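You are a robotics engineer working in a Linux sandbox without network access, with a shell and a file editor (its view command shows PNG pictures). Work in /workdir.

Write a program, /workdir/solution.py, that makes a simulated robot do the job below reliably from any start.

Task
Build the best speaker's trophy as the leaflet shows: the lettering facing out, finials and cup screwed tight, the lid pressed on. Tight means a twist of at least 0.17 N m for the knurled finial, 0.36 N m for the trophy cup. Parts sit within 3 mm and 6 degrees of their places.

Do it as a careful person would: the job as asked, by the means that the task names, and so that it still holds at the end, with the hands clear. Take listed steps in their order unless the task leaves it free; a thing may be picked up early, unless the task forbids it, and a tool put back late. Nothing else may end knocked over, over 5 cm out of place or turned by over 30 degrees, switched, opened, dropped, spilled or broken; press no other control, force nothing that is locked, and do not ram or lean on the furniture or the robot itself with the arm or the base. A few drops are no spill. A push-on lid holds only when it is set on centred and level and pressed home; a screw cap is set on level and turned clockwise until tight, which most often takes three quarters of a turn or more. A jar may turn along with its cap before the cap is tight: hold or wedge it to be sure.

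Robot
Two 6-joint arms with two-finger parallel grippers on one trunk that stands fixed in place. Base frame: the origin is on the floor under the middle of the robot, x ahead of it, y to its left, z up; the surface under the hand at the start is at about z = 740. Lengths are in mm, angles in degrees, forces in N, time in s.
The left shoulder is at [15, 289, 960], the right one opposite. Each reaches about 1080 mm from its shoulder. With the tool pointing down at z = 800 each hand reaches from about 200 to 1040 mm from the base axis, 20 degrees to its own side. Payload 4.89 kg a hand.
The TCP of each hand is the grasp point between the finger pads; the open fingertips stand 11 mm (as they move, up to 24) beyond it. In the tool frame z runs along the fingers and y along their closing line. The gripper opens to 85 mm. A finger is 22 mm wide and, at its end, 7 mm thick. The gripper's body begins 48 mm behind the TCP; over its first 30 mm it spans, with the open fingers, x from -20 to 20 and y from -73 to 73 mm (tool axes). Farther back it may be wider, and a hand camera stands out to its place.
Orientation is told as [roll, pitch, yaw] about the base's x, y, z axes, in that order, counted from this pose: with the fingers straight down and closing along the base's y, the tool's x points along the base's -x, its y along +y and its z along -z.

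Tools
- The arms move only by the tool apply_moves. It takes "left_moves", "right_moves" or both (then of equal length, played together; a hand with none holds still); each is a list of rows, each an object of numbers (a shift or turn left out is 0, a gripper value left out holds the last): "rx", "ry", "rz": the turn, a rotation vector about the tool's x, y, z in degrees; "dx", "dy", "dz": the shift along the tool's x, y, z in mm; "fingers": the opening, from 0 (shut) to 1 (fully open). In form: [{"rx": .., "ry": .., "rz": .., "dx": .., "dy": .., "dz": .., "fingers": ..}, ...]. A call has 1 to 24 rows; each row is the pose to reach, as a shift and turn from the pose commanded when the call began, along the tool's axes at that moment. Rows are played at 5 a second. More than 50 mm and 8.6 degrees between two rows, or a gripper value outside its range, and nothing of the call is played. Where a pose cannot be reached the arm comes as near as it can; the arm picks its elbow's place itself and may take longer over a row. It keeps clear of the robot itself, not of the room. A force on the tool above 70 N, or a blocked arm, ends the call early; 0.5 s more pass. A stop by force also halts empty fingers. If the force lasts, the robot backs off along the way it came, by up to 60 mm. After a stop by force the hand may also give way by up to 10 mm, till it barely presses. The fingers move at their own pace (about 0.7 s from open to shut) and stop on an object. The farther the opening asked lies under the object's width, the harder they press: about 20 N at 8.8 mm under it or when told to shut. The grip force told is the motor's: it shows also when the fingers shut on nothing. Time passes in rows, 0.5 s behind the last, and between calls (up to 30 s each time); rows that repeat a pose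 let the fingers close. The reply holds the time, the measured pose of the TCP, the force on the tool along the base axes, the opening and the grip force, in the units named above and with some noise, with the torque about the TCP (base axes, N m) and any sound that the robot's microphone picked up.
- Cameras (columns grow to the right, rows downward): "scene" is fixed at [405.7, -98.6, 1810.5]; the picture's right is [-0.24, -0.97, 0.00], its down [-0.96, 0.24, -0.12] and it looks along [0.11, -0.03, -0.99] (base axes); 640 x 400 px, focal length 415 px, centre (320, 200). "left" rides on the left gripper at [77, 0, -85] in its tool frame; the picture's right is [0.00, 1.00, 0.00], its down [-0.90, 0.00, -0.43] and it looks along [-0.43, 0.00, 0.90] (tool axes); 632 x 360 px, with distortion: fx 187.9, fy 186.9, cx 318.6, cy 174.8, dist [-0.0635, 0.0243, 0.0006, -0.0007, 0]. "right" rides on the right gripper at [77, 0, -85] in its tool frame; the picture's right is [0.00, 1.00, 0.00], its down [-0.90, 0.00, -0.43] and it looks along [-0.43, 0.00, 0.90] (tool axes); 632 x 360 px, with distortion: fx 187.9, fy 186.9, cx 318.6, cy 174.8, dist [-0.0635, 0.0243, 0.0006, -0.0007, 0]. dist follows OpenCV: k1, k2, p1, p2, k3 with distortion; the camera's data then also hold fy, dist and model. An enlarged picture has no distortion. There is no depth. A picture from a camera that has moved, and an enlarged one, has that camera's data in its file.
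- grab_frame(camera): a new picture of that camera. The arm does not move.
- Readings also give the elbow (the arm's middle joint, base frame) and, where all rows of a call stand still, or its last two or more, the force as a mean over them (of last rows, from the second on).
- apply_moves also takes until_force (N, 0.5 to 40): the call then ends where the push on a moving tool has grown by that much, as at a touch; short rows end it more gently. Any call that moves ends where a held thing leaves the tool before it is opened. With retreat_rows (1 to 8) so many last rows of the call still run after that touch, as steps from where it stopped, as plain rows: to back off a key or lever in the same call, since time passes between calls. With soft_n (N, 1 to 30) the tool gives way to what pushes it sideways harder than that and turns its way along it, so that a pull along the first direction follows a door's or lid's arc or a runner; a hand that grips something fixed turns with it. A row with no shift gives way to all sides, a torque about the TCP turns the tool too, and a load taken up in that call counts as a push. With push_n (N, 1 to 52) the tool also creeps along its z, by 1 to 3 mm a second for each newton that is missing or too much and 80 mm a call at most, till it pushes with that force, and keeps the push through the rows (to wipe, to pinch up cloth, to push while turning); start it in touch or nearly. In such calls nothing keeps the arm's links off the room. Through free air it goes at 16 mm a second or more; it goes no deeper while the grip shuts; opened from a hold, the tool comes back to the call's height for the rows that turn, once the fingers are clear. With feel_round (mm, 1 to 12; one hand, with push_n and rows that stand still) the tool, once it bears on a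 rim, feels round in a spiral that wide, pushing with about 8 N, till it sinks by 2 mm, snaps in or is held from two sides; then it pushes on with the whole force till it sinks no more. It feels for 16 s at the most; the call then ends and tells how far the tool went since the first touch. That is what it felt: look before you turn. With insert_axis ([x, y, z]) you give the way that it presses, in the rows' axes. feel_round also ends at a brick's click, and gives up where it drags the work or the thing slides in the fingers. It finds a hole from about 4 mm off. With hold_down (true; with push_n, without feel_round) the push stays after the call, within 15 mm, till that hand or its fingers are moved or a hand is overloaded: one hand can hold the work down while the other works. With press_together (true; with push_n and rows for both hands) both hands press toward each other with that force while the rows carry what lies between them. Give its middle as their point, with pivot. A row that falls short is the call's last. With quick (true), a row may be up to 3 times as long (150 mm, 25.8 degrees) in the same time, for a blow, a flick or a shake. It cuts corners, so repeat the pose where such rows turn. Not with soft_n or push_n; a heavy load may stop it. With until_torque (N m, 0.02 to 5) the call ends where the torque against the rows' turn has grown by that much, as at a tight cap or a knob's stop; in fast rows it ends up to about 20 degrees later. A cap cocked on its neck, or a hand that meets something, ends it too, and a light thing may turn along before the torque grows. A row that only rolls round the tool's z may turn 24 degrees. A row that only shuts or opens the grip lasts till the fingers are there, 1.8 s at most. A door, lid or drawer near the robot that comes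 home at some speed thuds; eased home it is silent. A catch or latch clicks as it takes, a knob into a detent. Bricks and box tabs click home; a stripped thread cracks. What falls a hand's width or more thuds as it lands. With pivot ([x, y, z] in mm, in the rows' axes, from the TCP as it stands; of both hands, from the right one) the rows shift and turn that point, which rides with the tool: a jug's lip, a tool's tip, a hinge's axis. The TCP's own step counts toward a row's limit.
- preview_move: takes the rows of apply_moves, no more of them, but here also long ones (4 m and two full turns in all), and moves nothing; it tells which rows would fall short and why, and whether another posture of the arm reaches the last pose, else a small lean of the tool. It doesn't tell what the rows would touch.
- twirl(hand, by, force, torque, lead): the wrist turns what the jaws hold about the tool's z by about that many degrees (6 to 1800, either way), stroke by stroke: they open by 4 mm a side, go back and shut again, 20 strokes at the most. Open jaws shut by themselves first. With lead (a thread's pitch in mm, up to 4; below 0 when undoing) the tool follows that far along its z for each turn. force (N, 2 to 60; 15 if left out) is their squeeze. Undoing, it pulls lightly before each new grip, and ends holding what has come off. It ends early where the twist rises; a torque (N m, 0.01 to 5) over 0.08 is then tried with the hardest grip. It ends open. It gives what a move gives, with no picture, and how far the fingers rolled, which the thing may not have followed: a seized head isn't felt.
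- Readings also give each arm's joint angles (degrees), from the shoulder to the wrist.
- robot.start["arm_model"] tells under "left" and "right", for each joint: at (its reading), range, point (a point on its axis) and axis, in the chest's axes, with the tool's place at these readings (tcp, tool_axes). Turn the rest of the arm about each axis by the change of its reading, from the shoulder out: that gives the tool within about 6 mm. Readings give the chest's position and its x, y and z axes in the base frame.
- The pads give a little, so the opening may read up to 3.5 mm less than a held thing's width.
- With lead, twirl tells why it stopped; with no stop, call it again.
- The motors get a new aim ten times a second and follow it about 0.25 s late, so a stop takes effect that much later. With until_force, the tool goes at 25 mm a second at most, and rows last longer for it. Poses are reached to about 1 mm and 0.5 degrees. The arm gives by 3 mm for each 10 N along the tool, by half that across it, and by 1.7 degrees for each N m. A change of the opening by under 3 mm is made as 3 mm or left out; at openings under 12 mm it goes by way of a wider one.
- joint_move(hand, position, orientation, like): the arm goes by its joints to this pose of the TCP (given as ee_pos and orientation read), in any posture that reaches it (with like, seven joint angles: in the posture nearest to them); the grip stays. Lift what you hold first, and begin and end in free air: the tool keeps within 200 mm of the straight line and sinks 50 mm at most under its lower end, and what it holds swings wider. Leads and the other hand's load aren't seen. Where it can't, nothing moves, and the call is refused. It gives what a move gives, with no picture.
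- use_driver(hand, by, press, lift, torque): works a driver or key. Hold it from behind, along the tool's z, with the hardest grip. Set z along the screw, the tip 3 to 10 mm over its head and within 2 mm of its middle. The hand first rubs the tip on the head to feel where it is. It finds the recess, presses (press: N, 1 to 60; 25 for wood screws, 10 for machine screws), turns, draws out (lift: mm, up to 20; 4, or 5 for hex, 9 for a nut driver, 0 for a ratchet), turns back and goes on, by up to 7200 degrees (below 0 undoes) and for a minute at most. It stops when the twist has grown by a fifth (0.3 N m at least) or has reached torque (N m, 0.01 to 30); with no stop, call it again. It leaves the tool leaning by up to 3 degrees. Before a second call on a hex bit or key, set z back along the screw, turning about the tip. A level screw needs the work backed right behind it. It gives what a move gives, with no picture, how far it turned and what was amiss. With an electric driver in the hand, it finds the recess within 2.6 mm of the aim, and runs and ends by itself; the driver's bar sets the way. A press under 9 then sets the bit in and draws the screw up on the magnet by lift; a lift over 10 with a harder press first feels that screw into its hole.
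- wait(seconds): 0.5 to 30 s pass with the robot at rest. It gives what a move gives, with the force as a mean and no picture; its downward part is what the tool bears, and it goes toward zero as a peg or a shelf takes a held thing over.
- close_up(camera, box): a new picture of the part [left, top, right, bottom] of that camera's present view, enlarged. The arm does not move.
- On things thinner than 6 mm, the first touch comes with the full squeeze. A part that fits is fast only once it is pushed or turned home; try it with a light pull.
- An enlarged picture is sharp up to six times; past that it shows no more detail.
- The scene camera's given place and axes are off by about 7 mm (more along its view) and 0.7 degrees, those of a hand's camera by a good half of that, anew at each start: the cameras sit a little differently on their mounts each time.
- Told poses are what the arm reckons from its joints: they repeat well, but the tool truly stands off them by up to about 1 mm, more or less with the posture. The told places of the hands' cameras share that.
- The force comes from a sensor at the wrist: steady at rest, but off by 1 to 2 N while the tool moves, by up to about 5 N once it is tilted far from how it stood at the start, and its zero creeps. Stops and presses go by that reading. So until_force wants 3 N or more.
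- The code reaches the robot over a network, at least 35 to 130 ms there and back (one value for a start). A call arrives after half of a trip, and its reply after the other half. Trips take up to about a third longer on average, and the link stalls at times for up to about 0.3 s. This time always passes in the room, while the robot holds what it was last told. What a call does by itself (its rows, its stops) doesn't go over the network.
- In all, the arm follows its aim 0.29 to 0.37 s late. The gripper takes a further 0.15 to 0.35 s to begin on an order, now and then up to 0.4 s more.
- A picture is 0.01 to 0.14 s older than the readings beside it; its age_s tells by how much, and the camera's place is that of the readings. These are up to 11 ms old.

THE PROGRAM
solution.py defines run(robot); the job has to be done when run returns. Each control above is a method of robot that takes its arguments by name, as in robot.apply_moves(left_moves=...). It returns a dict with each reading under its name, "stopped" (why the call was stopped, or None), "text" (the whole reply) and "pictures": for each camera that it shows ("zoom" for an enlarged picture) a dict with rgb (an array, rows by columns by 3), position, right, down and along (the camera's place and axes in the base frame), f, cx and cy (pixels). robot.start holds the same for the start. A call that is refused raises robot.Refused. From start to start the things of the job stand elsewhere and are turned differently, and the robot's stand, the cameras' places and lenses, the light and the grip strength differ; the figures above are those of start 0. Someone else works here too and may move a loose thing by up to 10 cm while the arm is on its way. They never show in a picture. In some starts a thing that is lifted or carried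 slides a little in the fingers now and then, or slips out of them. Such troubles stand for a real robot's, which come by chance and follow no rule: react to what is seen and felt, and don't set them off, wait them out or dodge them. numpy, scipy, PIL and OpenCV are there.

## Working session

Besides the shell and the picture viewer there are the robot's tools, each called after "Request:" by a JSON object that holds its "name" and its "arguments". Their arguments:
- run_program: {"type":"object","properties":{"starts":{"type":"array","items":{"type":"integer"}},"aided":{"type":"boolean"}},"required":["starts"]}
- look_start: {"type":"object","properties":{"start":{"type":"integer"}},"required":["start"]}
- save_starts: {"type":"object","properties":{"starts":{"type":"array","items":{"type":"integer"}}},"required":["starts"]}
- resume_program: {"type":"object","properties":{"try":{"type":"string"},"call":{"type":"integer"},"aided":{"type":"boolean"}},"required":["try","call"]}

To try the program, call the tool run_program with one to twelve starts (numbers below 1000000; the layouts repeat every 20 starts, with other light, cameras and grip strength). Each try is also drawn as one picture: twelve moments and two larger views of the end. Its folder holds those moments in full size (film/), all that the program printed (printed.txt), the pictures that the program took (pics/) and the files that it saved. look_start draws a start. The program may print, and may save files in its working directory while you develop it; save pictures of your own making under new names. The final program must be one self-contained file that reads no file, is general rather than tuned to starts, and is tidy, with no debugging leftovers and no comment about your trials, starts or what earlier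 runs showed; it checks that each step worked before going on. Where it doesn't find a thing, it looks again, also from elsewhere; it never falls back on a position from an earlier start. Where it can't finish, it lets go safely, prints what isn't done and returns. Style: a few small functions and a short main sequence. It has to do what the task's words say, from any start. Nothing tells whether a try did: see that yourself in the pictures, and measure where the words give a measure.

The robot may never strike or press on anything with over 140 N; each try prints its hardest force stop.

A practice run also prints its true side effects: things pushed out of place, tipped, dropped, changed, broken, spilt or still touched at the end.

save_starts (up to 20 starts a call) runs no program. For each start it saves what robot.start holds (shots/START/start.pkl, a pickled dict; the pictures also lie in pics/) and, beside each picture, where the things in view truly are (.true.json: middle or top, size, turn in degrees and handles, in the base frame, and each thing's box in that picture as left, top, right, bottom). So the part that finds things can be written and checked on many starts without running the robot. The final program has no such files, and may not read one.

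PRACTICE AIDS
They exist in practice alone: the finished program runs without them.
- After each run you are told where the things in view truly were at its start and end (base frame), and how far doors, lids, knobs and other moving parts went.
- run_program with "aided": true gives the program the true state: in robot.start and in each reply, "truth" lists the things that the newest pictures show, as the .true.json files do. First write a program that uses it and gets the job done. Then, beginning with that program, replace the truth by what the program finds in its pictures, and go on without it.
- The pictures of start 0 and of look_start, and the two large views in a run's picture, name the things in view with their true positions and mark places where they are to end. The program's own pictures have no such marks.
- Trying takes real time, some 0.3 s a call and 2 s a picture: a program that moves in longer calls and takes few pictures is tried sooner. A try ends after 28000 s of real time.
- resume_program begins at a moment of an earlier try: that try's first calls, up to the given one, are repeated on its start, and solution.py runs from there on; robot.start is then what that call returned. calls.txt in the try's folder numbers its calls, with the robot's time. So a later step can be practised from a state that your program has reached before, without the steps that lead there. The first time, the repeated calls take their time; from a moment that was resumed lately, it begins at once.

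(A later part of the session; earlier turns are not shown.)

```bash
cd /workdir; cat src/30_find.py src/40_hand.py
```

```text
# ---------------------------------------------------------------- finding things on the table

PERIOD = {"base": 360, "plate": 360, "bubble": 360, "holder": 180, "shelf": 180, "cup": 180}
IN_HOLDER = {"plate": pose((-32, 0, 4)), "bubble": pose((50, 0, 4))}
PRINTED = {"plate": (28, 2, 14, 30), "bubble": (15, 4, 35, 41)}
ROLLING = ("column", "finial", "riser")
WORK_AREA = np.array([[170, -720], [930, 380]])


class Thing:
    """A shape at a pose."""

    def __init__(self, name, T, shape=None):
        self.name, self.T, self.shape = name, T, shape or SHAPES[name]

    @property
    def middle(self):
        return moved(self.T, self.shape.middle)

    @property
    def upright(self):
        return self.T[2, 2] > 0.9

    @property
    def points(self):
        return moved(self.T, self.shape.points)

    def shares_place(self, other):
        a, b = (cv2.convexHull(thing.points[:, :2].astype(np.float32)) for thing in (self, other))
        return cv2.intersectConvexConvex(a, b)[0] > 0.3 * min(cv2.contourArea(a), cv2.contourArea(b))


def in_work_area(point):
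    return (point > WORK_AREA[0]).all() and (point < WORK_AREA[1]).all()


def patches(view, colour, height):
    """The hulls of the patches of one colour, taken to lie at this height."""
    mask = cv2.morphologyEx((view.colours == colour).astype(np.uint8), cv2.MORPH_OPEN, np.ones((4, 4)))
    for border in cv2.findContours(mask, cv2.RETR_EXTERNAL, cv2.CHAIN_APPROX_NONE)[0]:
        yield np.array([view.ground(pixel, height)[:2] for pixel in cv2.convexHull(border)[:, 0]], np.float32)


def leaflets(view, table):
    """The leaflet, known by its foot: the long near edge of a white patch."""
    for ring in patches(view, GREY, table):
        corners = cv2.approxPolyDP(ring, 10, True)[:, 0]
        for a, b in zip(corners, np.roll(corners, 1, 0)):
            if 350 < (a - b)[1] < 520 and in_work_area((a + b) / 2):
                yield Thing("leaflet", pose((*(a + b) / 2, table), (0, 0, np.degrees(np.arctan2(*(b - a)[::-1])))))


def rests(name, table, lying):
    """How a thing may rest on the table: upright, or else on its side."""
    side = pose(turn=(0, 90, 0))
    side = raised(side, table - moved(side, SHAPES[name].points)[:, 2].min())
    return [pose((0, 0, table)), side][:2 if lying else 1]


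def overlap(views, shape, T, others):
    """How well the shape's silhouette and a patch of its colour cover each other, where it is in view."""
    covers = []
    for view in views:
        if view.shows(moved(T, shape.skin), others).mean() > 0.97:
            drawn, seen = np.zeros_like(view.colours), view.colours
            for points, colour in sorted(shape.pieces, key=lambda piece: moved(T, piece[0])[:, 2].max()):
                cv2.fillConvexPoly(drawn, cv2.convexHull(view.project(moved(T, points)).round().astype(int)), colour)
            away = cv2.distanceTransform((drawn == 0).astype(np.uint8), cv2.DIST_L2, 3) * view.pixel_size(T[:3, 3])
            inner, rim = cv2.erode(drawn, np.ones((3, 3))) > 0, (away > 2) & (away < 7)
            covers.append(alike(seen[inner], drawn[inner]).mean() - (seen[rim] == shape.main_colour).mean())
    return np.mean(covers or [0])


def rated(views, thing, others=()):
    """The thing as it best fits the views, with its score."""
    T, score = fit(views, thing.shape, thing.T, ON_TABLE, others, reaches=(5, 3, 2))
    return score * overlap(views, thing.shape, T, others), Thing(thing.name, T, thing.shape)


def sightings(views, name, shape, rest, others=()):
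    """Scored things of a shape that rests in the given way, one for each patch that could be it."""
    body = moved(rest, shape.body)
    middle, area = (body.min(0) + body.max(0)) / 2, ConvexHull(body[:, :2]).volume
    yaws = range(0, PERIOD.get(name, 1) if abs(rest[2, 2]) > 0.99 else 360, 5)
    tried = []
    for view in views:
        for ring in patches(view, shape.main_colour, middle[2]):
            place, size = np.array(cv2.minAreaRect(ring)[0]), cv2.contourArea(ring)
            if 0.5 < size / area < 4 and in_work_area(place) and all(norm(place - other) > 8 for other in tried):
                T = search([view], shape, pose((*(place - middle[:2]), 0)) @ rest, 8 + shape.radius / 8, yaws[::2])
                if overlap([view], shape, T, others) > 0.45:
                    tried.append(place)
                    T = search(views, shape, fit(views, shape, T, ON_TABLE, others, reaches=(5, 3))[0], 1, yaws)
                    yield rated(views, Thing(name, T, shape), others)


def best_apart(found, wanted):
    """Takes the best sightings that stand apart, as many of each name as are wanted."""
    taken = []
    for score, thing in sorted(found, key=lambda sighting: -sighting[0]):
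        if (score > 0.4 and sum(other.name == thing.name for other in taken) < wanted.count(thing.name)
                and not any(thing.shares_place(other) for other in taken)):
            taken.append(thing)
    return taken


def slotted(views, holder, names):
    """Those of the named parts that stand in the holder, whichever way round it is."""
    ways = [{name: fit(views, SHAPES[name], holder.T @ spin(yaw) @ place, (1, 1, 0.01, 0.01, 0.01, 0.3),
                       [(holder.shape, holder.T)], reaches=(3, 2))
             for name, place in IN_HOLDER.items() if name in names} for yaw in (0, 180)]
    best = max(ways, key=lambda way: sum(score for _, score in way.values()))
    return [Thing(name, T) for name, (T, score) in best.items() if score > 0.4]


def print_contrast(view, thing):
    """How strong a pattern there is on that face of the plate or the bubble which the camera sees."""
    half, depth, low, high = PRINTED[thing.name]
    y = depth * np.sign(moved(inv(thing.T), view.camera[:3, 3])[1])
    face = np.stack(np.meshgrid(np.arange(-half, half, 0.5), y, np.arange(low, high, 0.5)), -1)[0]
    red = np.log(cv2.remap(view.rgb[..., 0], view.project(moved(thing.T, face)).astype(np.float32), None, 1) + 8)
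    return np.std(red - cv2.blur(red, (1, 21)))


def slide(view, shape, T, others, level):
    """The pose of a held part that was at T and may have slid between the pads; T itself if it has not."""
    far = search([view], shape, raised(T, -15), 24, others=others, axes=level[:3, ::2].T * [[0.35], [1]])
    (near, near_score), (far, far_score) = [fit([view], shape, start, (3, 0.01, 3, 0.01, 3, 0.01), others, level)
                                            for start in (T, far)]
    now = far if far_score > near_score + 0.05 else near
    points, _, pixels, normals = view.outline(shape, T, others)
    shift = ((view.project(moved(now, points)) - pixels) * normals).sum(1) * view.pixel_size(moved(T, points))
    return now if np.sqrt(np.mean(shift ** 2)) > 0.7 else T


# ---------------------------------------------------------------- the hand

DOWN = np.diag([-1.0, 1.0, -1.0, 1.0])
EYE = np.array([77.0, 0.0, -85.0])
GAZE = np.array([-0.4305, 0.0, 0.9025])
SHOULDER = np.array([60.0, -420.0, 960.0])
ROLL_LIMIT = 171
SLACK = np.array([0.5, 0.5, 0.5, 0.35, 0.35, 0.35])


class Trouble(Exception):
    """A step did not go as planned."""


def aimed(position, yaw, tilt=0, lean=0):
    """The tool's pose with the fingers down, then tilted away from the camera's side."""
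    return pose(position, (0, 0, yaw)) @ pose(turn=(0, -tilt, 0)) @ pose(turn=(lean, 0, 0)) @ DOWN


def posture(T):
    """The right arm with its tool at T: the direction of the arm and the places of its three wrist joints."""
    last = moved(T, (0, 0, -242))
    x, y, _ = last - SHOULDER
    pan = np.arctan2(y, x) - np.arcsin(133 / max(np.hypot(x, y), 133))
    side = np.array([-np.sin(pan), np.cos(pan), 0])
    link = np.cross(T[:3, 2], side)
    middle = last - 100 * link / norm(link)
    return np.degrees(pan), np.array([middle - 133 * side, middle, last])


def bearing(T):
    """The numbers that aimed() takes for this pose, with the yaw counted the way that the wrist gets there."""
    yaw, pitch, lean = Rotation.from_matrix((T @ DOWN)[:3, :3]).as_euler("ZYX", degrees=True)
    pan = posture(T)[0]
    return np.r_[T[:3, 3], pan + wrapped(yaw - pan), -pitch, lean]


def wrist_roll(T):
    return wrapped(posture(T)[0] - heading(T))


def reachable(T):
    return 170 < norm(posture(T)[1][0] - SHOULDER) < 805 and abs(wrist_roll(T)) < 155


def fingertip(gap):
    """How far the fingers reach beyond the TCP at this opening."""
    return np.sqrt(57 ** 2 - (gap / 2 - 5) ** 2) - 32.3


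@lru_cache
def gripper(gap):
    """The shapes, in the tool frame, of the fingers and of the whole gripper."""
    tip, inner = fingertip(gap), gap / 2
    finger = np.r_[oblong(22, 7, tip, y=inner + 3.5), box(22, 13, tip - 40, tip - 7, y=inner + 6.5)]
    knuckle = np.r_[oblong(30, 30, tip - 38, y=inner + 18), box(40, 62, -95, -58, y=44)]
    pieces = [points * (1, side, 1) for points in (finger, knuckle) for side in (1, -1)]
    pieces += [box(40, 60, -100, -48), box(96, 76, -220, -86, x=-10), box(60, 30, -125, -95, x=66),
               box(30, 28, -118, -86, x=81)]
    return Shape([(points, TABLE) for points in pieces[:5]]), Shape([(points, TABLE) for points in pieces])


def facing(point, yaw, tilt, distance):
    """The tool's pose from which the camera looks straight at the point."""
    T = aimed((0, 0, 0), yaw, tilt)
    return pose(point - moved(T, EYE + distance * GAZE)) @ T


class Hand:
    """One arm: its last readings, its pose T, and its aim, which the joints follow with some slack."""

    def __init__(self, robot, side):
        self.robot, self.side, self.lens = robot, side, Lens()
        self.read(robot.start)

    def read(self, reply, aim=None):
        turn = Rotation.from_euler("xyz", reply[self.side + "_orientation"], degrees=True)
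        self.T = pose(reply[self.side + "_ee_pos"], turn.as_rotvec(degrees=True)) @ DOWN
        off = np.zeros(6) if aim is None else np.clip(twist(inv(self.T) @ aim), -SLACK, SLACK)
        self.aim = self.T @ pose(off[:3], off[3:])
        self.gap, self.roll = reply[self.side + "_finger_gap"], reply[self.side + "_joint angles"][-1]
        self.stopped, self.told = reply["stopped"], reply["text"]

    def play(self, poses, gap=None, **guards):
        """Goes through the poses, one to a row; tells whether it got through without a stop."""
        for first in range(0, len(poses), 24):
            batch = poses[first:first + 24]
            rows = [dict(zip(("dx", "dy", "dz", "rx", "ry", "rz"), twist(inv(self.aim) @ T).round(3).tolist()))
                    for T in batch]
            if gap is not None:
                rows[0]["fingers"] = gap / 85
            self.read(self.robot.apply_moves(**{self.side + "_moves": rows}, **guards), batch[-1])
            if self.stopped or (norm(self.T[:3, 3] - batch[-1][:3, 3]) > 8 and "push_n" not in guards):
                return False
        return True

    def move(self, *stations, step=40, gap=None, **guards):
        """Goes straight from station to station, at a step that may be given for each."""
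        poses, here = [], bearing(self.aim)
        for there, length in zip(map(bearing, stations), np.broadcast_to(step, len(stations))):
            count = int(np.ceil(max(norm((there - here)[:3]) / length, norm((there - here)[3:]) / 6.5) - 0.01))
            poses += [aimed(at[:3], *at[3:]) for at in np.linspace(here, there, count + 1)[1:]]
            here = there
        return self.play(poses + [stations[-1]] * 2, gap, **guards)

    def open_to(self, gap):
        self.play([self.aim] * 2, gap)

    def turn(self, angle, gap, start, pace, **guards):
        """Sets the fingers, goes to the start and rolls about the tool's z; tells how far it rolled."""
        before, angles = self.roll, np.linspace(0, angle, int(abs(angle) / pace) + 2)
        self.play([self.aim] + [start @ spin(part) for part in angles], gap, **guards)
        return self.roll - before

    def picture(self, box):
        reply = self.robot.close_up(camera=self.side, box=[int(side) for side in box])
        return View(reply["pictures"]["zoom"], self.lens, self.T, gripper(round(self.gap))[0])

    def look(self, point, span):
        """An enlarged picture round the point, about span high there."""
        ray = moved(inv(self.T), point) - EYE
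        depth = max(ray @ GAZE, 30)
        slant = np.array([ray[1], ray @ np.cross(GAZE, (0, 1, 0))]) / depth
        half = np.clip(span * 94 / depth, 31, 150) * np.array([1.755, 1])
        middle = np.clip((318.6, 174.8) + 187.5 * slant * (1 - 0.05 * min(slant @ slant, 1)), half, (632, 360) - half)
        return self.picture(np.r_[middle - half, middle + half])
```

```bash
cd /workdir; cat src/50_job.py src/60_main.py
```

```text
# ---------------------------------------------------------------- the bench

# A part meets its place `entry` above it and comes to rest `proud` above it until it is screwed or pressed home.
# It is held across `width`, with the fingertips at the height `tip` and the tool tilted by `tilt`;
# a slanted grip, which only serves to shift it, takes it round the height `hold`.
Part = namedtuple("Part", "entry proud width tip tilt hold")
PARTS = {
    "plate": Part(9, 0, 4, 14, 0, 28),
    "bubble": Part(12, 0, 8, 20, 0, 39),
    "foot": Part(104, 0, 40, 1.3, 28, 16),
    "column": Part(94, 0, 30, 32, 0, 40),
    "shelf": Part(26, 0, 52, 1.5, 0, 16),
    "finial": Part(14, 6, 25, 4, 0, 16),
    "riser": Part(33, 0, 34, 3, 0, 16),
    "cup": Part(11, 3, 53, 30, 0, 46),
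    "lid": Part(7, 1, 21, 17, 0, 44),
}
LEAFLET = [
    ("plate", (0, -33, 31)), ("bubble", (0, 12, 16)), ("foot", (-55, 12, 28)), ("foot", (55, 12, 28)),
    ("column", (-55, 12, 38)), ("column", (55, 12, 38)), ("shelf", (0, 12, 106)), ("finial", (-55, 12, 118)),
    ("finial", (55, 12, 118)), ("riser", (0, 12, 118)), ("cup", (0, 12, 140)), ("lid", (0, 12, 191.5)),
]
LOOKOUTS = [(aimed((465, -120, 1200), 0, 5), (128, 10, 508, 224))] + [
    (facing(np.array([x, y, 760]), 0, tilt, 520), (208, 104, 428, 228)) for x, y, tilt in (
        (440, -340, -20), (690, -340, -5), (690, 50, -5), (440, 50, -20))] + [
    (facing(np.array([310, -100, 760]), 0, -35, 520), (158, 84, 478, 265))]
SPOTS = [np.array([x, y]) for x in range(320, 660, 30) for y in range(-440, 180, 30)
         if 360 < norm((x, y) - SHOULDER[:2]) < 780]
CUP_LEAD = 10
SEEN = 0.5


def turns(name):
    """The turns about its axis that leave a part looking the same."""
    return range(0, 360, PERIOD.get(name, 15))


def sides(name):
    """The headings from which a part can be held."""
    return range(0, 360, 180 if name in PERIOD else 15)


def proper_grips(name):
    """The tool's poses, in the part's frame, in which it can mount the part."""
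    part = PARTS[name]
    ahead, corner = (3.5, 11) if part.tilt else (0, 0)
    grip = aimed((ahead, 0, part.tip), 0, -part.tilt) @ pose((corner, 0, -fingertip(part.width)))
    return [spin(yaw) @ grip for yaw in sides(name)]


def slanted_grips(thing, table):
    """The tool's poses, in the part's frame, in which it can lift the part and stand it upright elsewhere."""
    part = PARTS[thing.name]
    for yaw in sides(thing.name) if thing.upright else (0, 180):
        for slant in (-45, -30, -15, 15, 30, 45):
            T = thing.T @ aimed((0, 0, part.hold), yaw, slant) @ pose((0, 0, 9 - fingertip(part.width)))
            if T[2, 2] < -0.65:
                lowest = moved(T, oblong(22, 1, fingertip(part.width)))[:, 2].min()
                yield inv(thing.T) @ raised(T, max(table + 2 - lowest, 0))


def clearance(T, gap, things):
    """How far the gripper and the wrist stay from the things while they come straight down to T."""
    points = np.vstack([moved(thing.T, thing.shape.skin) for thing in things])
    wrist = min(norm(points - joint, axis=1).min() for joint in posture(T)[1]) - 60
    points = points[norm(points[:, :2] - T[:2, 3], axis=1) < 230]
    points = moved(inv(T), np.vstack([points - (0, 0, up) for up in (0, 15, 30, 50, 75)] + [T[:3, 3] - (0, 0, 500)]))
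    return min(wrist, *[(points @ planes[:, :3].T + planes[:, 3]).max(1).min() for planes in gripper(gap)[1].planes])


class Bench:
    """The hand and what is known of the things before it. The load's pose is in the tool frame."""

    def __init__(self, hand):
        self.hand, self.table, self.todo = hand, 740.0, list(LEAFLET)
        self.things, self.leaflet, self.trophy, self.load, self.tried = [], [], None, None, []

    # ---- getting about

    def aloft(self, T):
        """T, raised until the hand and its load are over the top of everything."""
        top = max([self.table + 135] + [thing.points[:, 2].max() for thing in self.things])
        points = np.vstack([gripper(10)[1].points] + ([self.load.points] if self.load else []))
        low = min(moved(T, points)[:, 2].min(), posture(T)[1][:, 2].min() - 60)
        return raised(T, max(top + 35 - low, 0))

    def travel(self, T, gap=None):
        if not self.hand.move(self.aloft(self.hand.aim), self.aloft(T), T, step=(40, 40, 25), gap=gap):
            raise Trouble(f"the arm did not get through: {self.hand.stopped}")

    def roomiest(self, options, tool, gap, thing=None):
        """The option whose pose of the tool suits best, and the room round the hand there."""
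        others, rated_options = [other for other in self.things + self.leaflet if other is not thing], []
        for option in options:
            T = tool(option)
            if reachable(T) and reachable(self.aloft(T)):
                room = min(clearance(T, gap, others), 15)
                repeats = sum(norm(twist(inv(T) @ earlier)) < 25 for earlier in self.tried)
                merit = room - abs(wrist_roll(T)) / 40 - abs(bearing(T)[4]) / 10 - 4 * repeats
                rated_options.append((merit, option, room))
        return max(rated_options, key=lambda rating: rating[0], default=(0, None, -np.inf))[1:]

    # ---- looking

    def around(self, thing):
        """What may hide parts of the thing from the camera."""
        held = [] if self.load in (None, thing) else [(self.load.shape, self.hand.T @ self.load.T)]
        return held + [(other.shape, other.T) for other in self.things if other is not thing]

    def overlook(self, roll):
        """Pictures that cover the table; each roll of the hand shows it a little differently."""
        for T, box in LOOKOUTS:
            self.travel(T @ spin(roll))
            yield self.hand.picture(box)

    def look_from(self, thing, yaw, tilt=15):
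        """A slanting look at the thing along this heading."""
        self.travel(self.aloft(facing(thing.middle, np.clip(yaw, -100, 110), tilt, 300)))
        return self.hand.look(thing.middle, 2 * thing.shape.radius + 40)

    def find_base(self):
        """Finds the base and looks at it from all sides, which sets the camera right."""
        hand, shape = self.hand, SHAPES["base"]
        for view in self.overlook(0):
            for base in best_apart(sightings([view], "base", shape, pose((0, 0, self.table))), ["base"]):
                point, views = moved(base.T, (0, 0, 50)), []
                for side in ((-110, 0, 270), (-55, -25, 270), (0, 20, 310), (0, -30, 270), (65, 15, 310), (130, 0, 270)):
                    self.travel(facing(point, *side))
                    views.append(hand.look(point, 200))
                base.T = calibrate(views, hand.lens, base.T)
                if min(agreement([view], shape, base.T, np.zeros((1, 3)), 2) for view in views) > SEEN:
                    self.things, self.trophy, self.table = [base], base, base.T[2, 3]
                    return
                hand.lens.mount, hand.lens.scale = np.eye(4), 1.0
        raise Trouble("the base was not found")

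    def candidates(self, views, name):
        """The scored sightings of one kind of thing; the part that is due may also lie on its side."""
        shape, others = (self.trophy.shape, []) if name == "base" else (SHAPES[name], [(self.trophy.shape, self.trophy.T)])
        lying = name in ROLLING and name == self.todo[0][0]
        return [found for rest in rests(name, self.table, lying) for found in sightings(views, name, shape, rest, others)]

    def survey(self, roll=0):
        """Finds the trophy, the leaflet, the holder and the parts that are still to go on."""
        views = list(self.overlook(roll))
        self.leaflet = self.leaflet or list(leaflets(views[0], self.table))
        wanted = ["base", "holder"] + [name for name, _ in self.todo]
        found = [sighting for name in sorted(set(wanted) - set(IN_HOLDER)) for sighting in self.candidates(views, name)]
        things = best_apart(found + [rated(views, self.trophy)], wanted)
        stood_aside = [thing for thing in self.things if thing.name in IN_HOLDER and thing.T[2, 3] < self.table + 1]
        self.things = [self.trophy] + stood_aside + [thing for thing in things if thing.name != "base"]
        for thing in things:
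            if thing.name == "base":
                self.trophy.T = thing.T
            if thing.name == "holder":
                self.things += slotted(views, thing, set(wanted) - {other.name for other in stood_aside})
        for thing in things:
            if thing.name in ROLLING and thing.name == self.todo[0][0]:
                self.inspect(thing)

    def find(self, name):
        """A part of this name; if none is known, the table is searched again from other angles."""
        for roll in (20, -20, 0):
            if not any(thing.name == name for thing in self.things):
                self.survey(roll)
        for thing in self.things:
            if thing.name == name:
                return thing
        raise Trouble(f"no {name} was found")

    def inspect(self, thing):
        """Tells from two close looks whether a round part stands or lies."""
        views = [self.look_from(thing, yaw, 0) for yaw in (-40, 50)]
        near = [found for found in self.candidates(views, thing.name) if norm(found[1].middle - thing.middle) < 25]
        for best in best_apart(near, [thing.name]):
            thing.T = best.T

    def sight(self, thing, reach, view=None, behind=()):
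        """Looks at a thing closely and corrects its pose; it has to be seen within reach of where it was."""
        view = view or self.hand.look(thing.middle, 2 * (thing.shape.radius + reach))
        others = [*self.around(thing), *behind]
        T = search([view], thing.shape, thing.T, reach, others=others) if reach else thing.T
        T, score = fit([view], thing.shape, T, ON_TABLE, others)
        if score < SEEN:
            raise Trouble(f"the {thing.name} is not where it was")
        thing.T = T

    def read_face(self, thing):
        """Looks at a face of the plate or the bubble and notes which side is the printed one."""
        view = self.look_from(thing, wrapped(heading(thing.T) + 90, 180))
        self.sight(thing, 8, view)
        if (print_contrast(view, thing) > 0.15) != (moved(inv(thing.T), view.camera[:3, 3])[1] < 0):
            thing.T = thing.T @ spin(180)

    def look_at_place(self, name, place):
        """The part as it is seen at its place on the trophy, if it is there."""
        thing, square = Thing(name, self.trophy.T @ place), wrapped(heading(self.trophy.T) + 90, 180)
        for yaw in (square, square + 45, square - 45):
            view = self.look_from(thing, yaw)
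            self.sight(self.trophy, 10, behind=[(thing.shape, self.trophy.T @ place)])
            thing.T, score = fit([view], thing.shape, self.trophy.T @ place, (1, 0.5, 3, 0.01, 4, 2),
                                 self.around(thing), self.trophy.T)
            if score > SEEN:
                return thing
        return None

    def view_of_load(self):
        T = self.hand.T @ self.load.T
        return self.hand.look(moved(T, self.load.shape.middle) - (0, 0, 8), 1.6 * self.load.shape.radius + 40)

    def has_slid(self):
        """Looks whether the load has slid in the fingers; if so, notes how it sits now."""
        if not self.holds():
            raise Trouble("the part slipped out of the fingers")
        hand, shape, view = self.hand, self.load.shape, self.view_of_load()
        T, others = hand.T @ self.load.T, self.around(self.load)
        now = slide(view, shape, T, others, spin(heading(hand.T)))
        if now is not T:
            self.load.T = inv(hand.T) @ now
        return now is not T

    # ---- handling

    def holds(self):
        if self.load and self.hand.gap < 0.6 * PARTS[self.load.name].width:
            self.load = None
        return self.load is not None

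    def take(self, thing, grip):
        """Closes the fingers on the thing, measures how it sits in them and lifts it a little."""
        hand, part = self.hand, PARTS[thing.name]
        self.tried.append(thing.T @ grip)
        self.travel(raised(thing.T @ grip, 45 if thing.name in PRINTED else 85 - part.tip), part.width + 22)
        self.sight(thing, 0 if thing.name in PRINTED else 20)
        T = thing.T @ grip
        if not hand.move(raised(T, hand.aim[2, 3] - T[2, 3] - 5), raised(T, 4), T, step=(5, 5, 2), until_force=6):
            raise Trouble(f"the hand met something on its way down to the {thing.name}")
        hand.open_to(0)
        if abs(hand.gap - part.width) > min(4, part.width / 3):
            hand.open_to(part.width + 22)
            raise Trouble(f"the fingers missed the {thing.name}")
        self.things.remove(thing)
        self.load = Thing(thing.name, inv(grip))
        self.load.T[::2, 3] = (inv(hand.T) @ thing.T)[::2, 3]
        T, _ = fit([self.view_of_load()], thing.shape, hand.T @ self.load.T, (1.5, 0.01, 0.01, 0.001, 0.001, 0.001),
                   self.around(self.load), spin(heading(hand.T)))
        self.load.T = inv(hand.T) @ T
        hand.move(raised(hand.aim, 20), step=10)

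    def best_grip(self, thing):
        """The best proper grip that also gets the part to the trophy, and the room that it leaves."""
        grips = [grip for grip in proper_grips(thing.name) if thing.upright
                 and any(reachable(self.trophy.T @ spin(yaw) @ grip) for yaw in turns(thing.name))]
        return self.roomiest(grips, lambda grip: thing.T @ grip, PARTS[thing.name].width + 22, thing)

    def pick(self, name):
        """Takes up a part; one that lies, is hemmed in or is too far away is first stood on a free spot."""
        thing = self.find(name)
        if name in PRINTED:
            self.read_face(thing)
        grip, room = self.best_grip(thing)
        if room < 1:
            slanted, more_room = self.roomiest(slanted_grips(thing, self.table), lambda grip: thing.T @ grip,
                                               PARTS[name].width + 22, thing)
            if more_room > room + 2:
                self.take(thing, slanted)
                thing = self.set_down()
                grip, room = self.best_grip(thing)
        if grip is None:
            raise Trouble(f"the {name} is out of reach")
        self.take(thing, grip)

    def lower(self, T, entry):
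        """Lowers the load toward T and eases it in where it catches; tells how far above T it is borne."""
        hand, height = self.hand, self.hand.T[2, 3] - T[2, 3]
        for _ in range(4):
            stages = [stage for stage in ((entry + 3, 4), (max(entry - 3, 3), 0.7), (3, 5), (-9, 0.7)) if stage[0] < height]
            hand.move(*[raised(T, level) for level, _ in stages], step=[step for _, step in stages], until_force=4)
            caught = hand.T[2, 3] - T[2, 3]
            if caught > 1 and self.holds():
                hand.play([hand.aim] * 10, push_n=6, soft_n=1, insert_axis=(-hand.T[2, :3]).round(3).tolist())
            if not self.holds():
                raise Trouble("the part slipped out of the fingers")
            height = hand.T[2, 3] - T[2, 3]
            if height < 1 or caught - height < 1:
                break
            T = raised(hand.aim, -height)
        return height

    def best_place(self, position):
        """The load's pose on the base that leaves the most room round the hand."""
        name, grip = self.load.name, inv(self.load.T)
        places = [pose(position, (0, 0, yaw + CUP_LEAD * (name == "cup"))) for yaw in turns(name)]
        place, _ = self.roomiest(places, lambda place: self.trophy.T @ place @ grip, PARTS[name].width + 14)
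        if place is None:
            raise Trouble(f"the place of the {name} is out of reach")
        return place

    def put(self, place):
        """Lowers the load into its place; where it catches, it tries again a little to either side."""
        hand, name, part = self.hand, self.load.name, PARTS[self.load.name]
        entry, seat = part.entry - part.proud, raised(place, part.proud)
        for aside in (0, 1.2, -1.2, 2.4, -2.4):
            self.travel(self.aloft(self.trophy.T @ seat @ inv(self.load.T) @ pose((0, 70 * (name == "shelf"), 0))))
            self.sight(self.trophy, 6, hand.look(moved(self.trophy.T, place[:3, 3] * (0.5, 0, 0.7)), 190))
            if self.has_slid() and len(self.tried) < 4:
                raise Trouble(f"the {name} slid in the fingers")
            T = self.trophy.T @ seat @ inv(self.load.T) @ pose((aside, 0, 0))
            self.travel(self.aloft(T))
            hand.move(raised(T, entry + 10), step=12)
            if self.lower(T, entry) < np.clip(entry - 3.5, 2.5, 10):
                return
            hand.move(raised(hand.aim, T[2, 3] + entry + 10 - hand.aim[2, 3]), step=5)
        raise Trouble(f"the {name} did not go into its place")

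    def let_go(self):
        """Opens the fingers and lifts them clear."""
        hand = self.hand
        if self.load:
            hand.open_to(PARTS[self.load.name].width + 14)
        self.load = None
        hand.move(raised(hand.aim, 50), step=20)

    def set_down(self):
        """Stands the load on a free spot of the table."""
        hand, load = self.hand, self.load
        points = np.vstack([moved(thing.T, thing.shape.skin) for thing in self.things + self.leaflet])

        def merit(spot):
            room = (norm(points[:, :2] - spot, axis=1) - (points[:, 2] - self.table) / 3).min()
            return min(room - load.shape.radius, 60) - norm(spot - hand.T[:2, 3]) / 20

        places = [pose((*max(SPOTS, key=merit), self.table)) @ spin(yaw) for yaw in range(0, 360, 30)]
        place, _ = self.roomiest(places, lambda place: place @ inv(load.T), PARTS[load.name].width + 14)
        self.travel(raised(place @ inv(load.T), 50))
        self.has_slid()
        self.lower(place @ inv(load.T), 4)
        self.let_go()
        self.things.insert(0, Thing(load.name, place))
        return self.things[0]

    def empty_hand(self):
        try:
            if self.holds():
                self.set_down()
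        except (Trouble, self.hand.robot.Refused) as trouble:
            print(f"While setting a part down: {trouble}.")
        self.let_go()


# ---------------------------------------------------------------- the job

# A thread is tight after about so many turns; the fingers go back by `stroke`, opened to `gap`.
Thread = namedtuple("Thread", "turns stroke gap torque")
THREADS = {"finial": Thread(6, 340, 36, 0.3), "cup": Thread(3, 180, 85, 0.5)}


def wind(hand, thread, angle, pace, **guards):
    """Turns what stands between the fingers, stroke by stroke, until it stops; tells how far it went."""
    way, turned, height = np.sign(angle), 0, hand.T[2, 3]
    for _ in range(20):
        stroke = way * min(ROLL_LIMIT - way * hand.roll, abs(angle - turned))
        turned += hand.turn(stroke, 0, hand.aim, pace, push_n=3, **guards)
        if hand.stopped or abs(angle - turned) < 10:
            break
        hand.turn(-way * thread.stroke, thread.gap, raised(hand.T, height - turned / 360 - hand.T[2, 3] + 0.7), 23)
    return turned


def screw(hand, thread):
    """Runs the part in the fingers down its thread, then tightens it slowly until the wrist feels the twist."""
    turned = wind(hand, thread, 360 * thread.turns - 35, 23, until_torque=thread.torque)
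    if not hand.stopped:
        turned += wind(hand, thread, 180, 3, until_torque=thread.torque)
    if "torque" not in (hand.stopped or "") or turned < 300 * thread.turns:
        wind(hand, thread, -turned - 90, 23)
        raise Trouble("the thread did not run tight")


def press(hand):
    """Presses the lid down, harder and harder, until it snaps home."""
    for force in (8, 16, 24, 32, 40, 50):
        hand.play([hand.aim] * 5, push_n=force)
        if "heard: snap" in hand.told:
            hand.move(raised(hand.aim, 0.3 * force), step=3)
            return
    raise Trouble("the lid did not snap home")


def check(bench, name, place):
    """Makes sure by sight that the part sits in its place, and counts it to the trophy."""
    thing = bench.look_at_place(name, place)
    if not PARTS[name].proud:
        if thing is None:
            raise Trouble(f"the {name} is not seen in its place")
        off = twist(inv(bench.trophy.T @ place) @ thing.T)
        if norm(off[:3]) > 3 or norm(off[3:5]) > 5:
            raise Trouble(f"the {name} sits askew")
    bench.trophy.shape = bench.trophy.shape.joined(SHAPES[name], place)


def recover(bench, name, place):
    """Empties the hand and looks round anew, also for a part that was left on the trophy."""
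    left_behind = place is not None and not bench.holds()
    bench.empty_hand()
    bench.survey()
    thing = bench.look_at_place(name, raised(place, PARTS[name].proud)) if left_behind else None
    if thing:
        bench.things.insert(0, thing)


def mount(bench, name, position):
    """One step of the leaflet; after any trouble it starts the step anew."""
    bench.tried = []
    for _ in range(7):
        place = None
        try:
            bench.pick(name)
            place = bench.best_place(position)
            bench.put(place)
            if name in THREADS:
                screw(bench.hand, THREADS[name])
            if name == "lid":
                press(bench.hand)
            bench.let_go()
            check(bench, name, place @ spin(-CUP_LEAD * (name == "cup")))
            return
        except (Trouble, bench.hand.robot.Refused) as trouble:
            print(f"Trying the {name} again: {trouble}.")
            recover(bench, name, place)
    raise Trouble(f"the {name} could not be mounted")


def run(robot):
    bench = Bench(Hand(robot, "right"))
    try:
        Hand(robot, "left").move(aimed((380, 470, 1100), 0))
        bench.find_base()
        bench.survey()
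        while bench.todo:
            mount(bench, *bench.todo[0])
            bench.todo.pop(0)
        print("The trophy is built.")
    except Exception as trouble:
        print(f"Stopped: {trouble}. Not done: {', '.join(name for name, _ in bench.todo)}.")
        bench.empty_hand()
    bench.hand.move(raised(bench.aloft(bench.hand.aim), 30))
```

```bash
cd /workdir; cat dev/build.py dev/x8.py dev/x9.py dev/x10.py dev/ev.sh; echo ------; cat dev/dbg.py; echo -----; cat dev/res.py; cat dev/ed.py
```

```text
import glob,sys
parts=sorted(glob.glob('/workdir/src/*.py'))
src=''.join(open(f).read() for f in parts)
open('/workdir/dev/sol.py','w').write(src)
extra=''.join('\n\n'+open(f).read() for f in sys.argv[1:])
open('/workdir/solution.py','w').write(src+extra)
_screw = screw
def screw(hand, thread):
    _screw(hand, thread)
    before = hand.roll
    hand.open_to(thread.gap)
    hand.turn(-30, thread.gap, hand.aim, 10)
    hand.open_to(0)
    for k in range(14):
        hand.play([hand.aim @ spin(1.5)] * 2)
        log('  # probe %.1f' % (hand.roll - before + 30))
    hand.open_to(thread.gap)
_put = Bench.put
DONE = set()
def put(self, place):
    name, step, hand = self.load.name, len(self.todo), self.hand
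    if step not in DONE:
        DONE.add(step)
        rng = np.random.default_rng(int(abs(hand.T[0, 3] * 1000)))
        if name in ('plate', 'bubble', 'cup', 'lid'):
            self.travel(self.aloft(self.trophy.T @ place @ inv(self.load.T)))
            raise Trouble('forced slide')
        if name in ROLLING:
            way = self.trophy.middle - hand.T[:3, 3]; way[2] = 0; far = norm(way); way = way / far
            if far < 230: way = moved(spin(rng.choice([90, -90])), way)
            A = raised(hand.aim, rng.uniform(40, 110)) @ pose(turn=(0, rng.uniform(12, 28) * rng.choice([-1, 1]), 0))
            hand.move(A, step=35)
            rows = [dict(zip(('dx', 'dy', 'dz'), (A[:3, :3].T @ (way * 8 * k + (0, 0, 5 * k))).round(2).tolist())) for k in range(1, 6)]
            rows[0]['fingers'] = (PARTS[name].width + 8) / 85
            hand.read(hand.robot.apply_moves(right_moves=rows)); hand.open_to(0)
            raise Trouble('forced drop')
    return _put(self, place)
Bench.put = put
def run(robot):
    hand = Hand(robot, 'right')
    for at in ((358, 213, 820, 138, -45), (358, 213, 767, 138, -45), (380, 190, 767, -42, -45), (380, 190, 767, 138, 45), (358, 213, 767, 138, 0), (450, -300, 780, 20, -60), (450, -300, 780, 20, 60)):
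        T = aimed(at[:3], *at[3:]); A = raised(T, 930 - at[2])
        rows = [dict(zip(("dx", "dy", "dz", "rx", "ry", "rz"), twist(inv(hand.aim) @ X).round(3).tolist())) for X in (A, T)]
        r = robot.preview_move(right_moves=rows)
        print(at, reachable(T), posture(T)[1].round(), round(norm(posture(T)[1][0] - SHOULDER)), list(r.keys()), r['stopped'], r['text'][:500])
#!/bin/bash
# one line per run: lower heights, troubles
for d in "$@"; do echo "$d: $(grep -E '=====|# lower|TROUBLE|SLID|# wind|snap|#> set_down' $d/log.txt | sed -E 's/===== (...).*/|\1/; s/ *# lower //; s/ *# TROUBLE in (\w+) .*/T:\1/; s/ *# ([0-9]+) SLID.* d (\[.*\]).*rot (.*)/SLID\1\2r\3/; s/ *# wind /w/; s/.*F [^ ]+ [^ ]+ ([0-9]+).*snap.*/snap\1/; s/.*set_down.*/DOWN/' | tr -s ' ' | tr '\n' ' ')"; done
------
import pickle, time, traceback, re, sys
np.set_printoptions(precision=2, suppress=True, linewidth=200)
LOG = open('log.txt', 'w')
PICS = []
def log(*a):
    print(*a, file=LOG, flush=True)
def draw(view, items, name):
    im = np.clip(view.rgb, 0, 255).astype(np.uint8).copy()
    for shape, T, col in items:
        for u, v in view.outline(shape, T, (), 5)[2]:
            im[int(round(v)), int(round(u))] = col
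    cv2.imwrite(name, im[..., ::-1])
def shape_name(shape):
    return next((n for n, s in SHAPES.items() if s is shape), 'trophy')
def report(tag, view, shape, T0, R, score, axes):
    draw(view, [(shape, R, (255, 0, 255))], f'n{len(PICS) - 1:03d}_{tag}_{shape_name(shape)}.jpg')
    log('  #', len(PICS) - 1, tag, shape_name(shape), '%.2f' % score, 'd', (axes[:3, :3].T @ (moved(R, shape.middle) - moved(T0, shape.middle))).round(1), 'yaw %.1f' % wrapped(heading(R) - heading(T0)), 'rot %.1f' % norm(twist(inv(T0) @ R)[3:5]))
_fit = fit
def fit(views, shape, T, spread, others=(), axes=np.eye(4), reaches=(8, 5, 3, 2, 2)):
    R, score = _fit(views, shape, T, spread, others, axes, reaches)
    fr = sys._getframe(1); who = fr.f_code.co_name
    if who in ('sight', 'take', 'look_at_place'):
        report({'look_at_place': 'check'}.get(who, who), views[0], shape, fr.f_locals['thing'].T if who == 'sight' else T, R, score, axes)
    return R, score
_slide = slide
def slide(view, shape, T, others, level):
    R = _slide(view, shape, T, others, level)
    report('still' if R is T else 'SLID', view, shape, T, R, agreement([view], shape, R, np.zeros((1, 3)), 2, others)[0], level)
    return R
_read = Hand.read
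def read(self, reply, aim=None):
    _read(self, reply, aim)
    extra = [l for l in reply['text'].split('\n') if not l.startswith(('left', 'right', 'chest', 't:', 'force stops')) and l.strip() and 'truth' not in l and 'stops so far' not in l]
    text = ' | '.join(extra).replace('(right hand): ', '').replace('the force on the tool changed by as much as was asked', 'TOUCH')
    text = re.sub(r'; the commanded pose [^|]*', '', text)
    fr = sys._getframe(1)
    while fr.f_code.co_name in ('play', 'move', 'read', 'new') and fr.f_back: fr = fr.f_back
    log('t%.1f' % reply['t'], fr.f_code.co_name[:5], ' '.join('%.1f' % v for v in bearing(self.T)), 'g%.1f/%.0f' % (self.gap, reply[self.side + '_gripper_force']), 'F', ' '.join('%.1f' % v for v in reply[self.side + '_contact_force']), 'Q', ' '.join('%.2f' % v for v in reply[self.side + '_ft_torque']), 'j%.0f' % self.roll, ('!! ' + text[:500]) if text else '')
Hand.read = read
def picture(self, box):
    reply = self.robot.close_up(camera=self.side, box=[int(side) for side in box])
    p = reply['pictures']['zoom']
    PICS.append(dict(pic={k: v for k, v in p.items() if k != 'rgb'}, n=len(PICS), T=self.T, gap=self.gap, truth=reply.get('truth'), t=reply.get('t'), mount=self.lens.mount, scale=self.lens.scale))
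    pickle.dump(PICS, open('pics.pkl', 'wb'))
    return View(p, self.lens, self.T, gripper(round(self.gap))[0])
Hand.picture = picture
def traced(owner, name, show=lambda *a: '', before=None):
    old = getattr(owner, name) if owner else globals()[name]
    def new(*a, **k):
        if before: log('  #>', name, before(*a))
        try:
            r = old(*a, **k)
        except Exception as e:
            if not getattr(e, 'logged', 0): log('  # TROUBLE in', name, e if isinstance(e, Trouble) else traceback.format_exc())
            e.logged = 1
            raise
        if show: log('  #', name, show(r, *a))
        return r
    setattr(owner, name, new) if owner else globals().__setitem__(name, new)
traced(Bench, 'find_base', lambda r, b: (twist(b.hand.lens.mount), round(b.hand.lens.scale, 4), twist(b.trophy.T)))
traced(Bench, 'survey', lambda r, b: ' '.join('%s(%.0f,%.0f)' % (t.name, *t.middle[:2]) + '!' * int(t.T[2, 2] < .9) for t in b.things + b.leaflet))
traced(Bench, 'lower', lambda r, *a: '%.1f' % r)
traced(Bench, 'roomiest', lambda r, b, o, tool, *a: 'room %.1f %s' % (r[1], None if r[0] is None else bearing(tool(r[0])).round(0)))
traced(Bench, 'set_down', lambda r, *a: twist(r.T), lambda *a: '')
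traced(Bench, 'take', None, lambda b, t, g: (t.name, t.middle.round(1)))
traced(None, 'print_contrast', lambda r, *a: '%.2f' % r)
traced(None, 'wind', lambda r, *a: '%.0f' % r)
for _n in ('pick', 'put'): traced(Bench, _n)
for _n in ('screw', 'press', 'check', 'recover'): traced(None, _n)
_mount = mount
def mount(bench, name, position):
    log('=====', name, position)
    pickle.dump(dict(things=[(t.name, t.T) for t in bench.things], leaflet=[t.T for t in bench.leaflet], lens=bench.hand.lens.__dict__, table=bench.table, left=len(bench.todo)), open(f'state{12 - len(bench.todo)}.pkl', 'wb'))
    return _mount(bench, name, position)
_best_apart = best_apart
def best_apart(found, wanted):
    found = list(found); r = _best_apart(found, wanted)
    log('  # scores', ' '.join('%s%.2f' % (t.name[:3], s) + '*' * any(t is k for k in r) for s, t in sorted(found, key=lambda f: -f[0]) if s > 0.3 and (any(t is k for k in r) or not any(t.name == k.name and norm(t.middle - k.middle) < 8 for k in r))))
    return r
-----
"""res.py RUN STEP [N]: writes resume.py, which goes on at that step for N steps; prints the call to resume from."""
import sys,pickle,re
d,step=sys.argv[1],int(sys.argv[2]); n=int(sys.argv[3]) if len(sys.argv)>3 else 12
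state=open(f'../runs/{d}/state{step}.pkl','rb').read()
L=open(f'../runs/{d}/log.txt').read().split('=====')
t=float(re.findall(r'^t([\d.]+) ',L[step+1],re.M)[0])
calls=[l.split() for l in open(f'../runs/{d}/calls.txt')]
print('call',max(int(c[0]) for c in calls if c[0].isdigit() and c[3]=='apply_moves' and float(c[1])<t-0.3))
open('resume.py','w').write(f'''
def restore(robot):
    S = pickle.loads(bytes.fromhex("{state.hex()}"))
    b = Bench(Hand(robot, "right")); b.hand.lens.__dict__ = S["lens"]; b.table = S["table"]
    b.things = [Thing(n, T) for n, T in S["things"]]; b.leaflet = [Thing("leaflet", T) for T in S["leaflet"]]
    b.trophy = next(t for t in b.things if t.name == "base")
    for name, position in LEAFLET[:{step}]: b.trophy.shape = b.trophy.shape.joined(SHAPES[name], pose(position))
    b.todo = LEAFLET[{step}:]
    return b
def run(robot):
    b = restore(robot)
    for _ in range({min(n,12-step)}):
        mount(b, *b.todo[0]); b.todo.pop(0)
''')
def sub(path, *pairs):
    p='/workdir/src/'+path; s=open(p).read()
    for a,b in zip(pairs[::2],pairs[1::2]):
        assert s.count(a)==1,(s.count(a),a)
        s=s.replace(a,b)
    open(p,'w').write(s)
def between(path,a,b,new):
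    p='/workdir/src/'+path; s=open(p).read()
    i=s.index(a); j=s.index(b,i) if b else len(s)
    open(p,'w').write(s[:i]+new+s[j:])
```

Request:
{"name": "resume_program", "arguments": {"try": "020_start95", "call": 320, "aided": true}}

```text
start 95: the program ran to its end; ended at 829 s after 7 calls; force stops 0; side effects: none; picture: runs/021_start95/film.png
truly, at the start (base frame, mm): trophy base middle [567.0, -94.0, 806.0], turned -93.0 degrees; engraved plate middle [711.0, -43.0, 761.0], turned -81.0 degrees; speech bubble middle [723.0, -124.0, 771.0], turned -81.0 degrees; column foot middle [402.0, -149.0, 745.0], turned 173.0 degrees; trophy column middle [520.0, -247.0, 774.0], turned -138.0 degrees; column foot middle [466.0, -1.0, 745.0], turned 109.0 degrees; trophy column middle [399.0, 148.0, 774.0], turned 78.0 degrees; marble shelf middle [697.0, 114.0, 762.0], turned -97.0 degrees; short riser middle [366.0, -349.0, 751.0], turned -173.0 degrees; knurled finial middle [439.0, -320.0, 753.0], turned -129.0 degrees; knurled finial middle [687.0, -225.0, 753.0], turned -154.0 degrees; trophy cup middle [606.0, -294.0, 769.0], turned 56.0 degrees; trophy lid middle [622.0, -428.0, 769.0], turned -65.0 degrees; plate holder middle [716.0, -74.0, 748.0], turned -81.0 degrees; leaflet middle [872.0, -107.0, 873.0], turned -90.0 degrees
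truly, at the end (base frame, mm): trophy base middle [567.0, -94.0, 806.0], turned -93.0 degrees; engraved plate middle [534.0, -92.0, 788.0], turned -93.0 degrees; speech bubble middle [579.0, -95.0, 783.0], turned -93.0 degrees; column foot middle [576.0, -149.0, 773.0], turned 75.0 degrees; trophy column middle [582.0, -39.0, 812.0], turned -113.0 degrees; column foot middle [582.0, -39.0, 773.0], turned 78.0 degrees; trophy column middle [371.0, 201.0, 755.0], turned 48.0 degrees; marble shelf middle [697.0, 114.0, 762.0], turned -97.0 degrees; short riser middle [366.0, -349.0, 751.0], turned -173.0 degrees; knurled finial middle [439.0, -320.0, 753.0], turned -129.0 degrees; knurled finial middle [687.0, -225.0, 753.0], turned -154.0 degrees; trophy cup middle [606.0, -294.0, 769.0], turned 56.0 degrees; trophy lid middle [622.0, -428.0, 769.0], turned -65.0 degrees; plate holder middle [717.0, -74.0, 748.0], turned -81.0 degrees; leaflet middle [872.0, -107.0, 873.0], turned -90.0 degrees
(358, 213, 820, 138, -45) True [[ 316.  188. 1022.]
 [ 194.  240. 1022.]
 [ 231.  328.  991.]] 663 ['stopped', 'text', 'right hand would fall short', 'truth', 'pictures'] None right hand would fall short: row 1, 2 (row 1: joint 6 at its end (1 is at the shoulder); short by 170.0 mm and 90.0 degrees; no clear posture reaches the last pose from here; it does with the tool turned by [-8.0, 7.0, -11.0] degrees about the base axes)
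(358, 213, 767, 138, -45) True [[316. 188. 969.]
 [194. 240. 969.]
 [231. 328. 938.]] 660 ['stopped', 'text', 'right hand would fall short', 'truth', 'pictures'] None right hand would fall short: row 1, 2 (row 1: joint 6 at its end (1 is at the shoulder); short by 170.0 mm and 90.0 degrees; no clear posture reaches the last pose from here; it does with the tool turned by [2.0, 13.0, -7.0] degrees about the base axes)
(380, 190, 767, -42, -45) True [[507. -90. 958.]
 [428.  17. 958.]
 [507.  75. 938.]] 556 ['stopped', 'text', 'every row is in reach', 'truth', 'pictures'] None every row is in reach
(380, 190, 767, 138, 45) True [[507. -90. 958.]
 [428.  17. 958.]
 [507.  75. 938.]] 556 ['stopped', 'text', 'right hand would fall short', 'truth', 'pictures'] None right hand would fall short: row 1, 2 (row 1: joint 6 at its end (1 is at the shoulder); short by 126.0 mm and 73.0 degrees; another posture of the arm reaches the last pose)
(358, 213, 767, 138, 0) True [[ 406.   54. 1009.]
 [ 299.  132. 1009.]
 [ 358.  213. 1009.]] 589 ['stopped', 'text', 'right hand would fall short', 'truth', 'pictures'] None right hand would fall short: row 1, 2 (row 1: joint 6 at its end (1 is at the shoulder); short by 170.0 mm and 90.0 degrees; another posture of the arm reaches the last pose)
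(450, -300, 780, 20, -60) True [[ 609. -366.  987.]
 [ 596. -233.  987.]
 [ 647. -228.  901.]] 552 ['stopped', 'text', 'every row is in reach', 'truth', 'pictures'] None every row is in reach
(450, -300, 780, 20, 60) False [[ 133. -459.  825.]
 [ 195. -341.  825.]
 [ 253. -372.  901.]] 158 ['stopped', 'text', 'right hand would fall short', 'truth', 'pictures'] None right hand would fall short: row 1, 2 (row 1: the arm would meet the robot's body; short by 42.0 mm and 14.0 degrees; another posture of the arm reaches the last pose)
```

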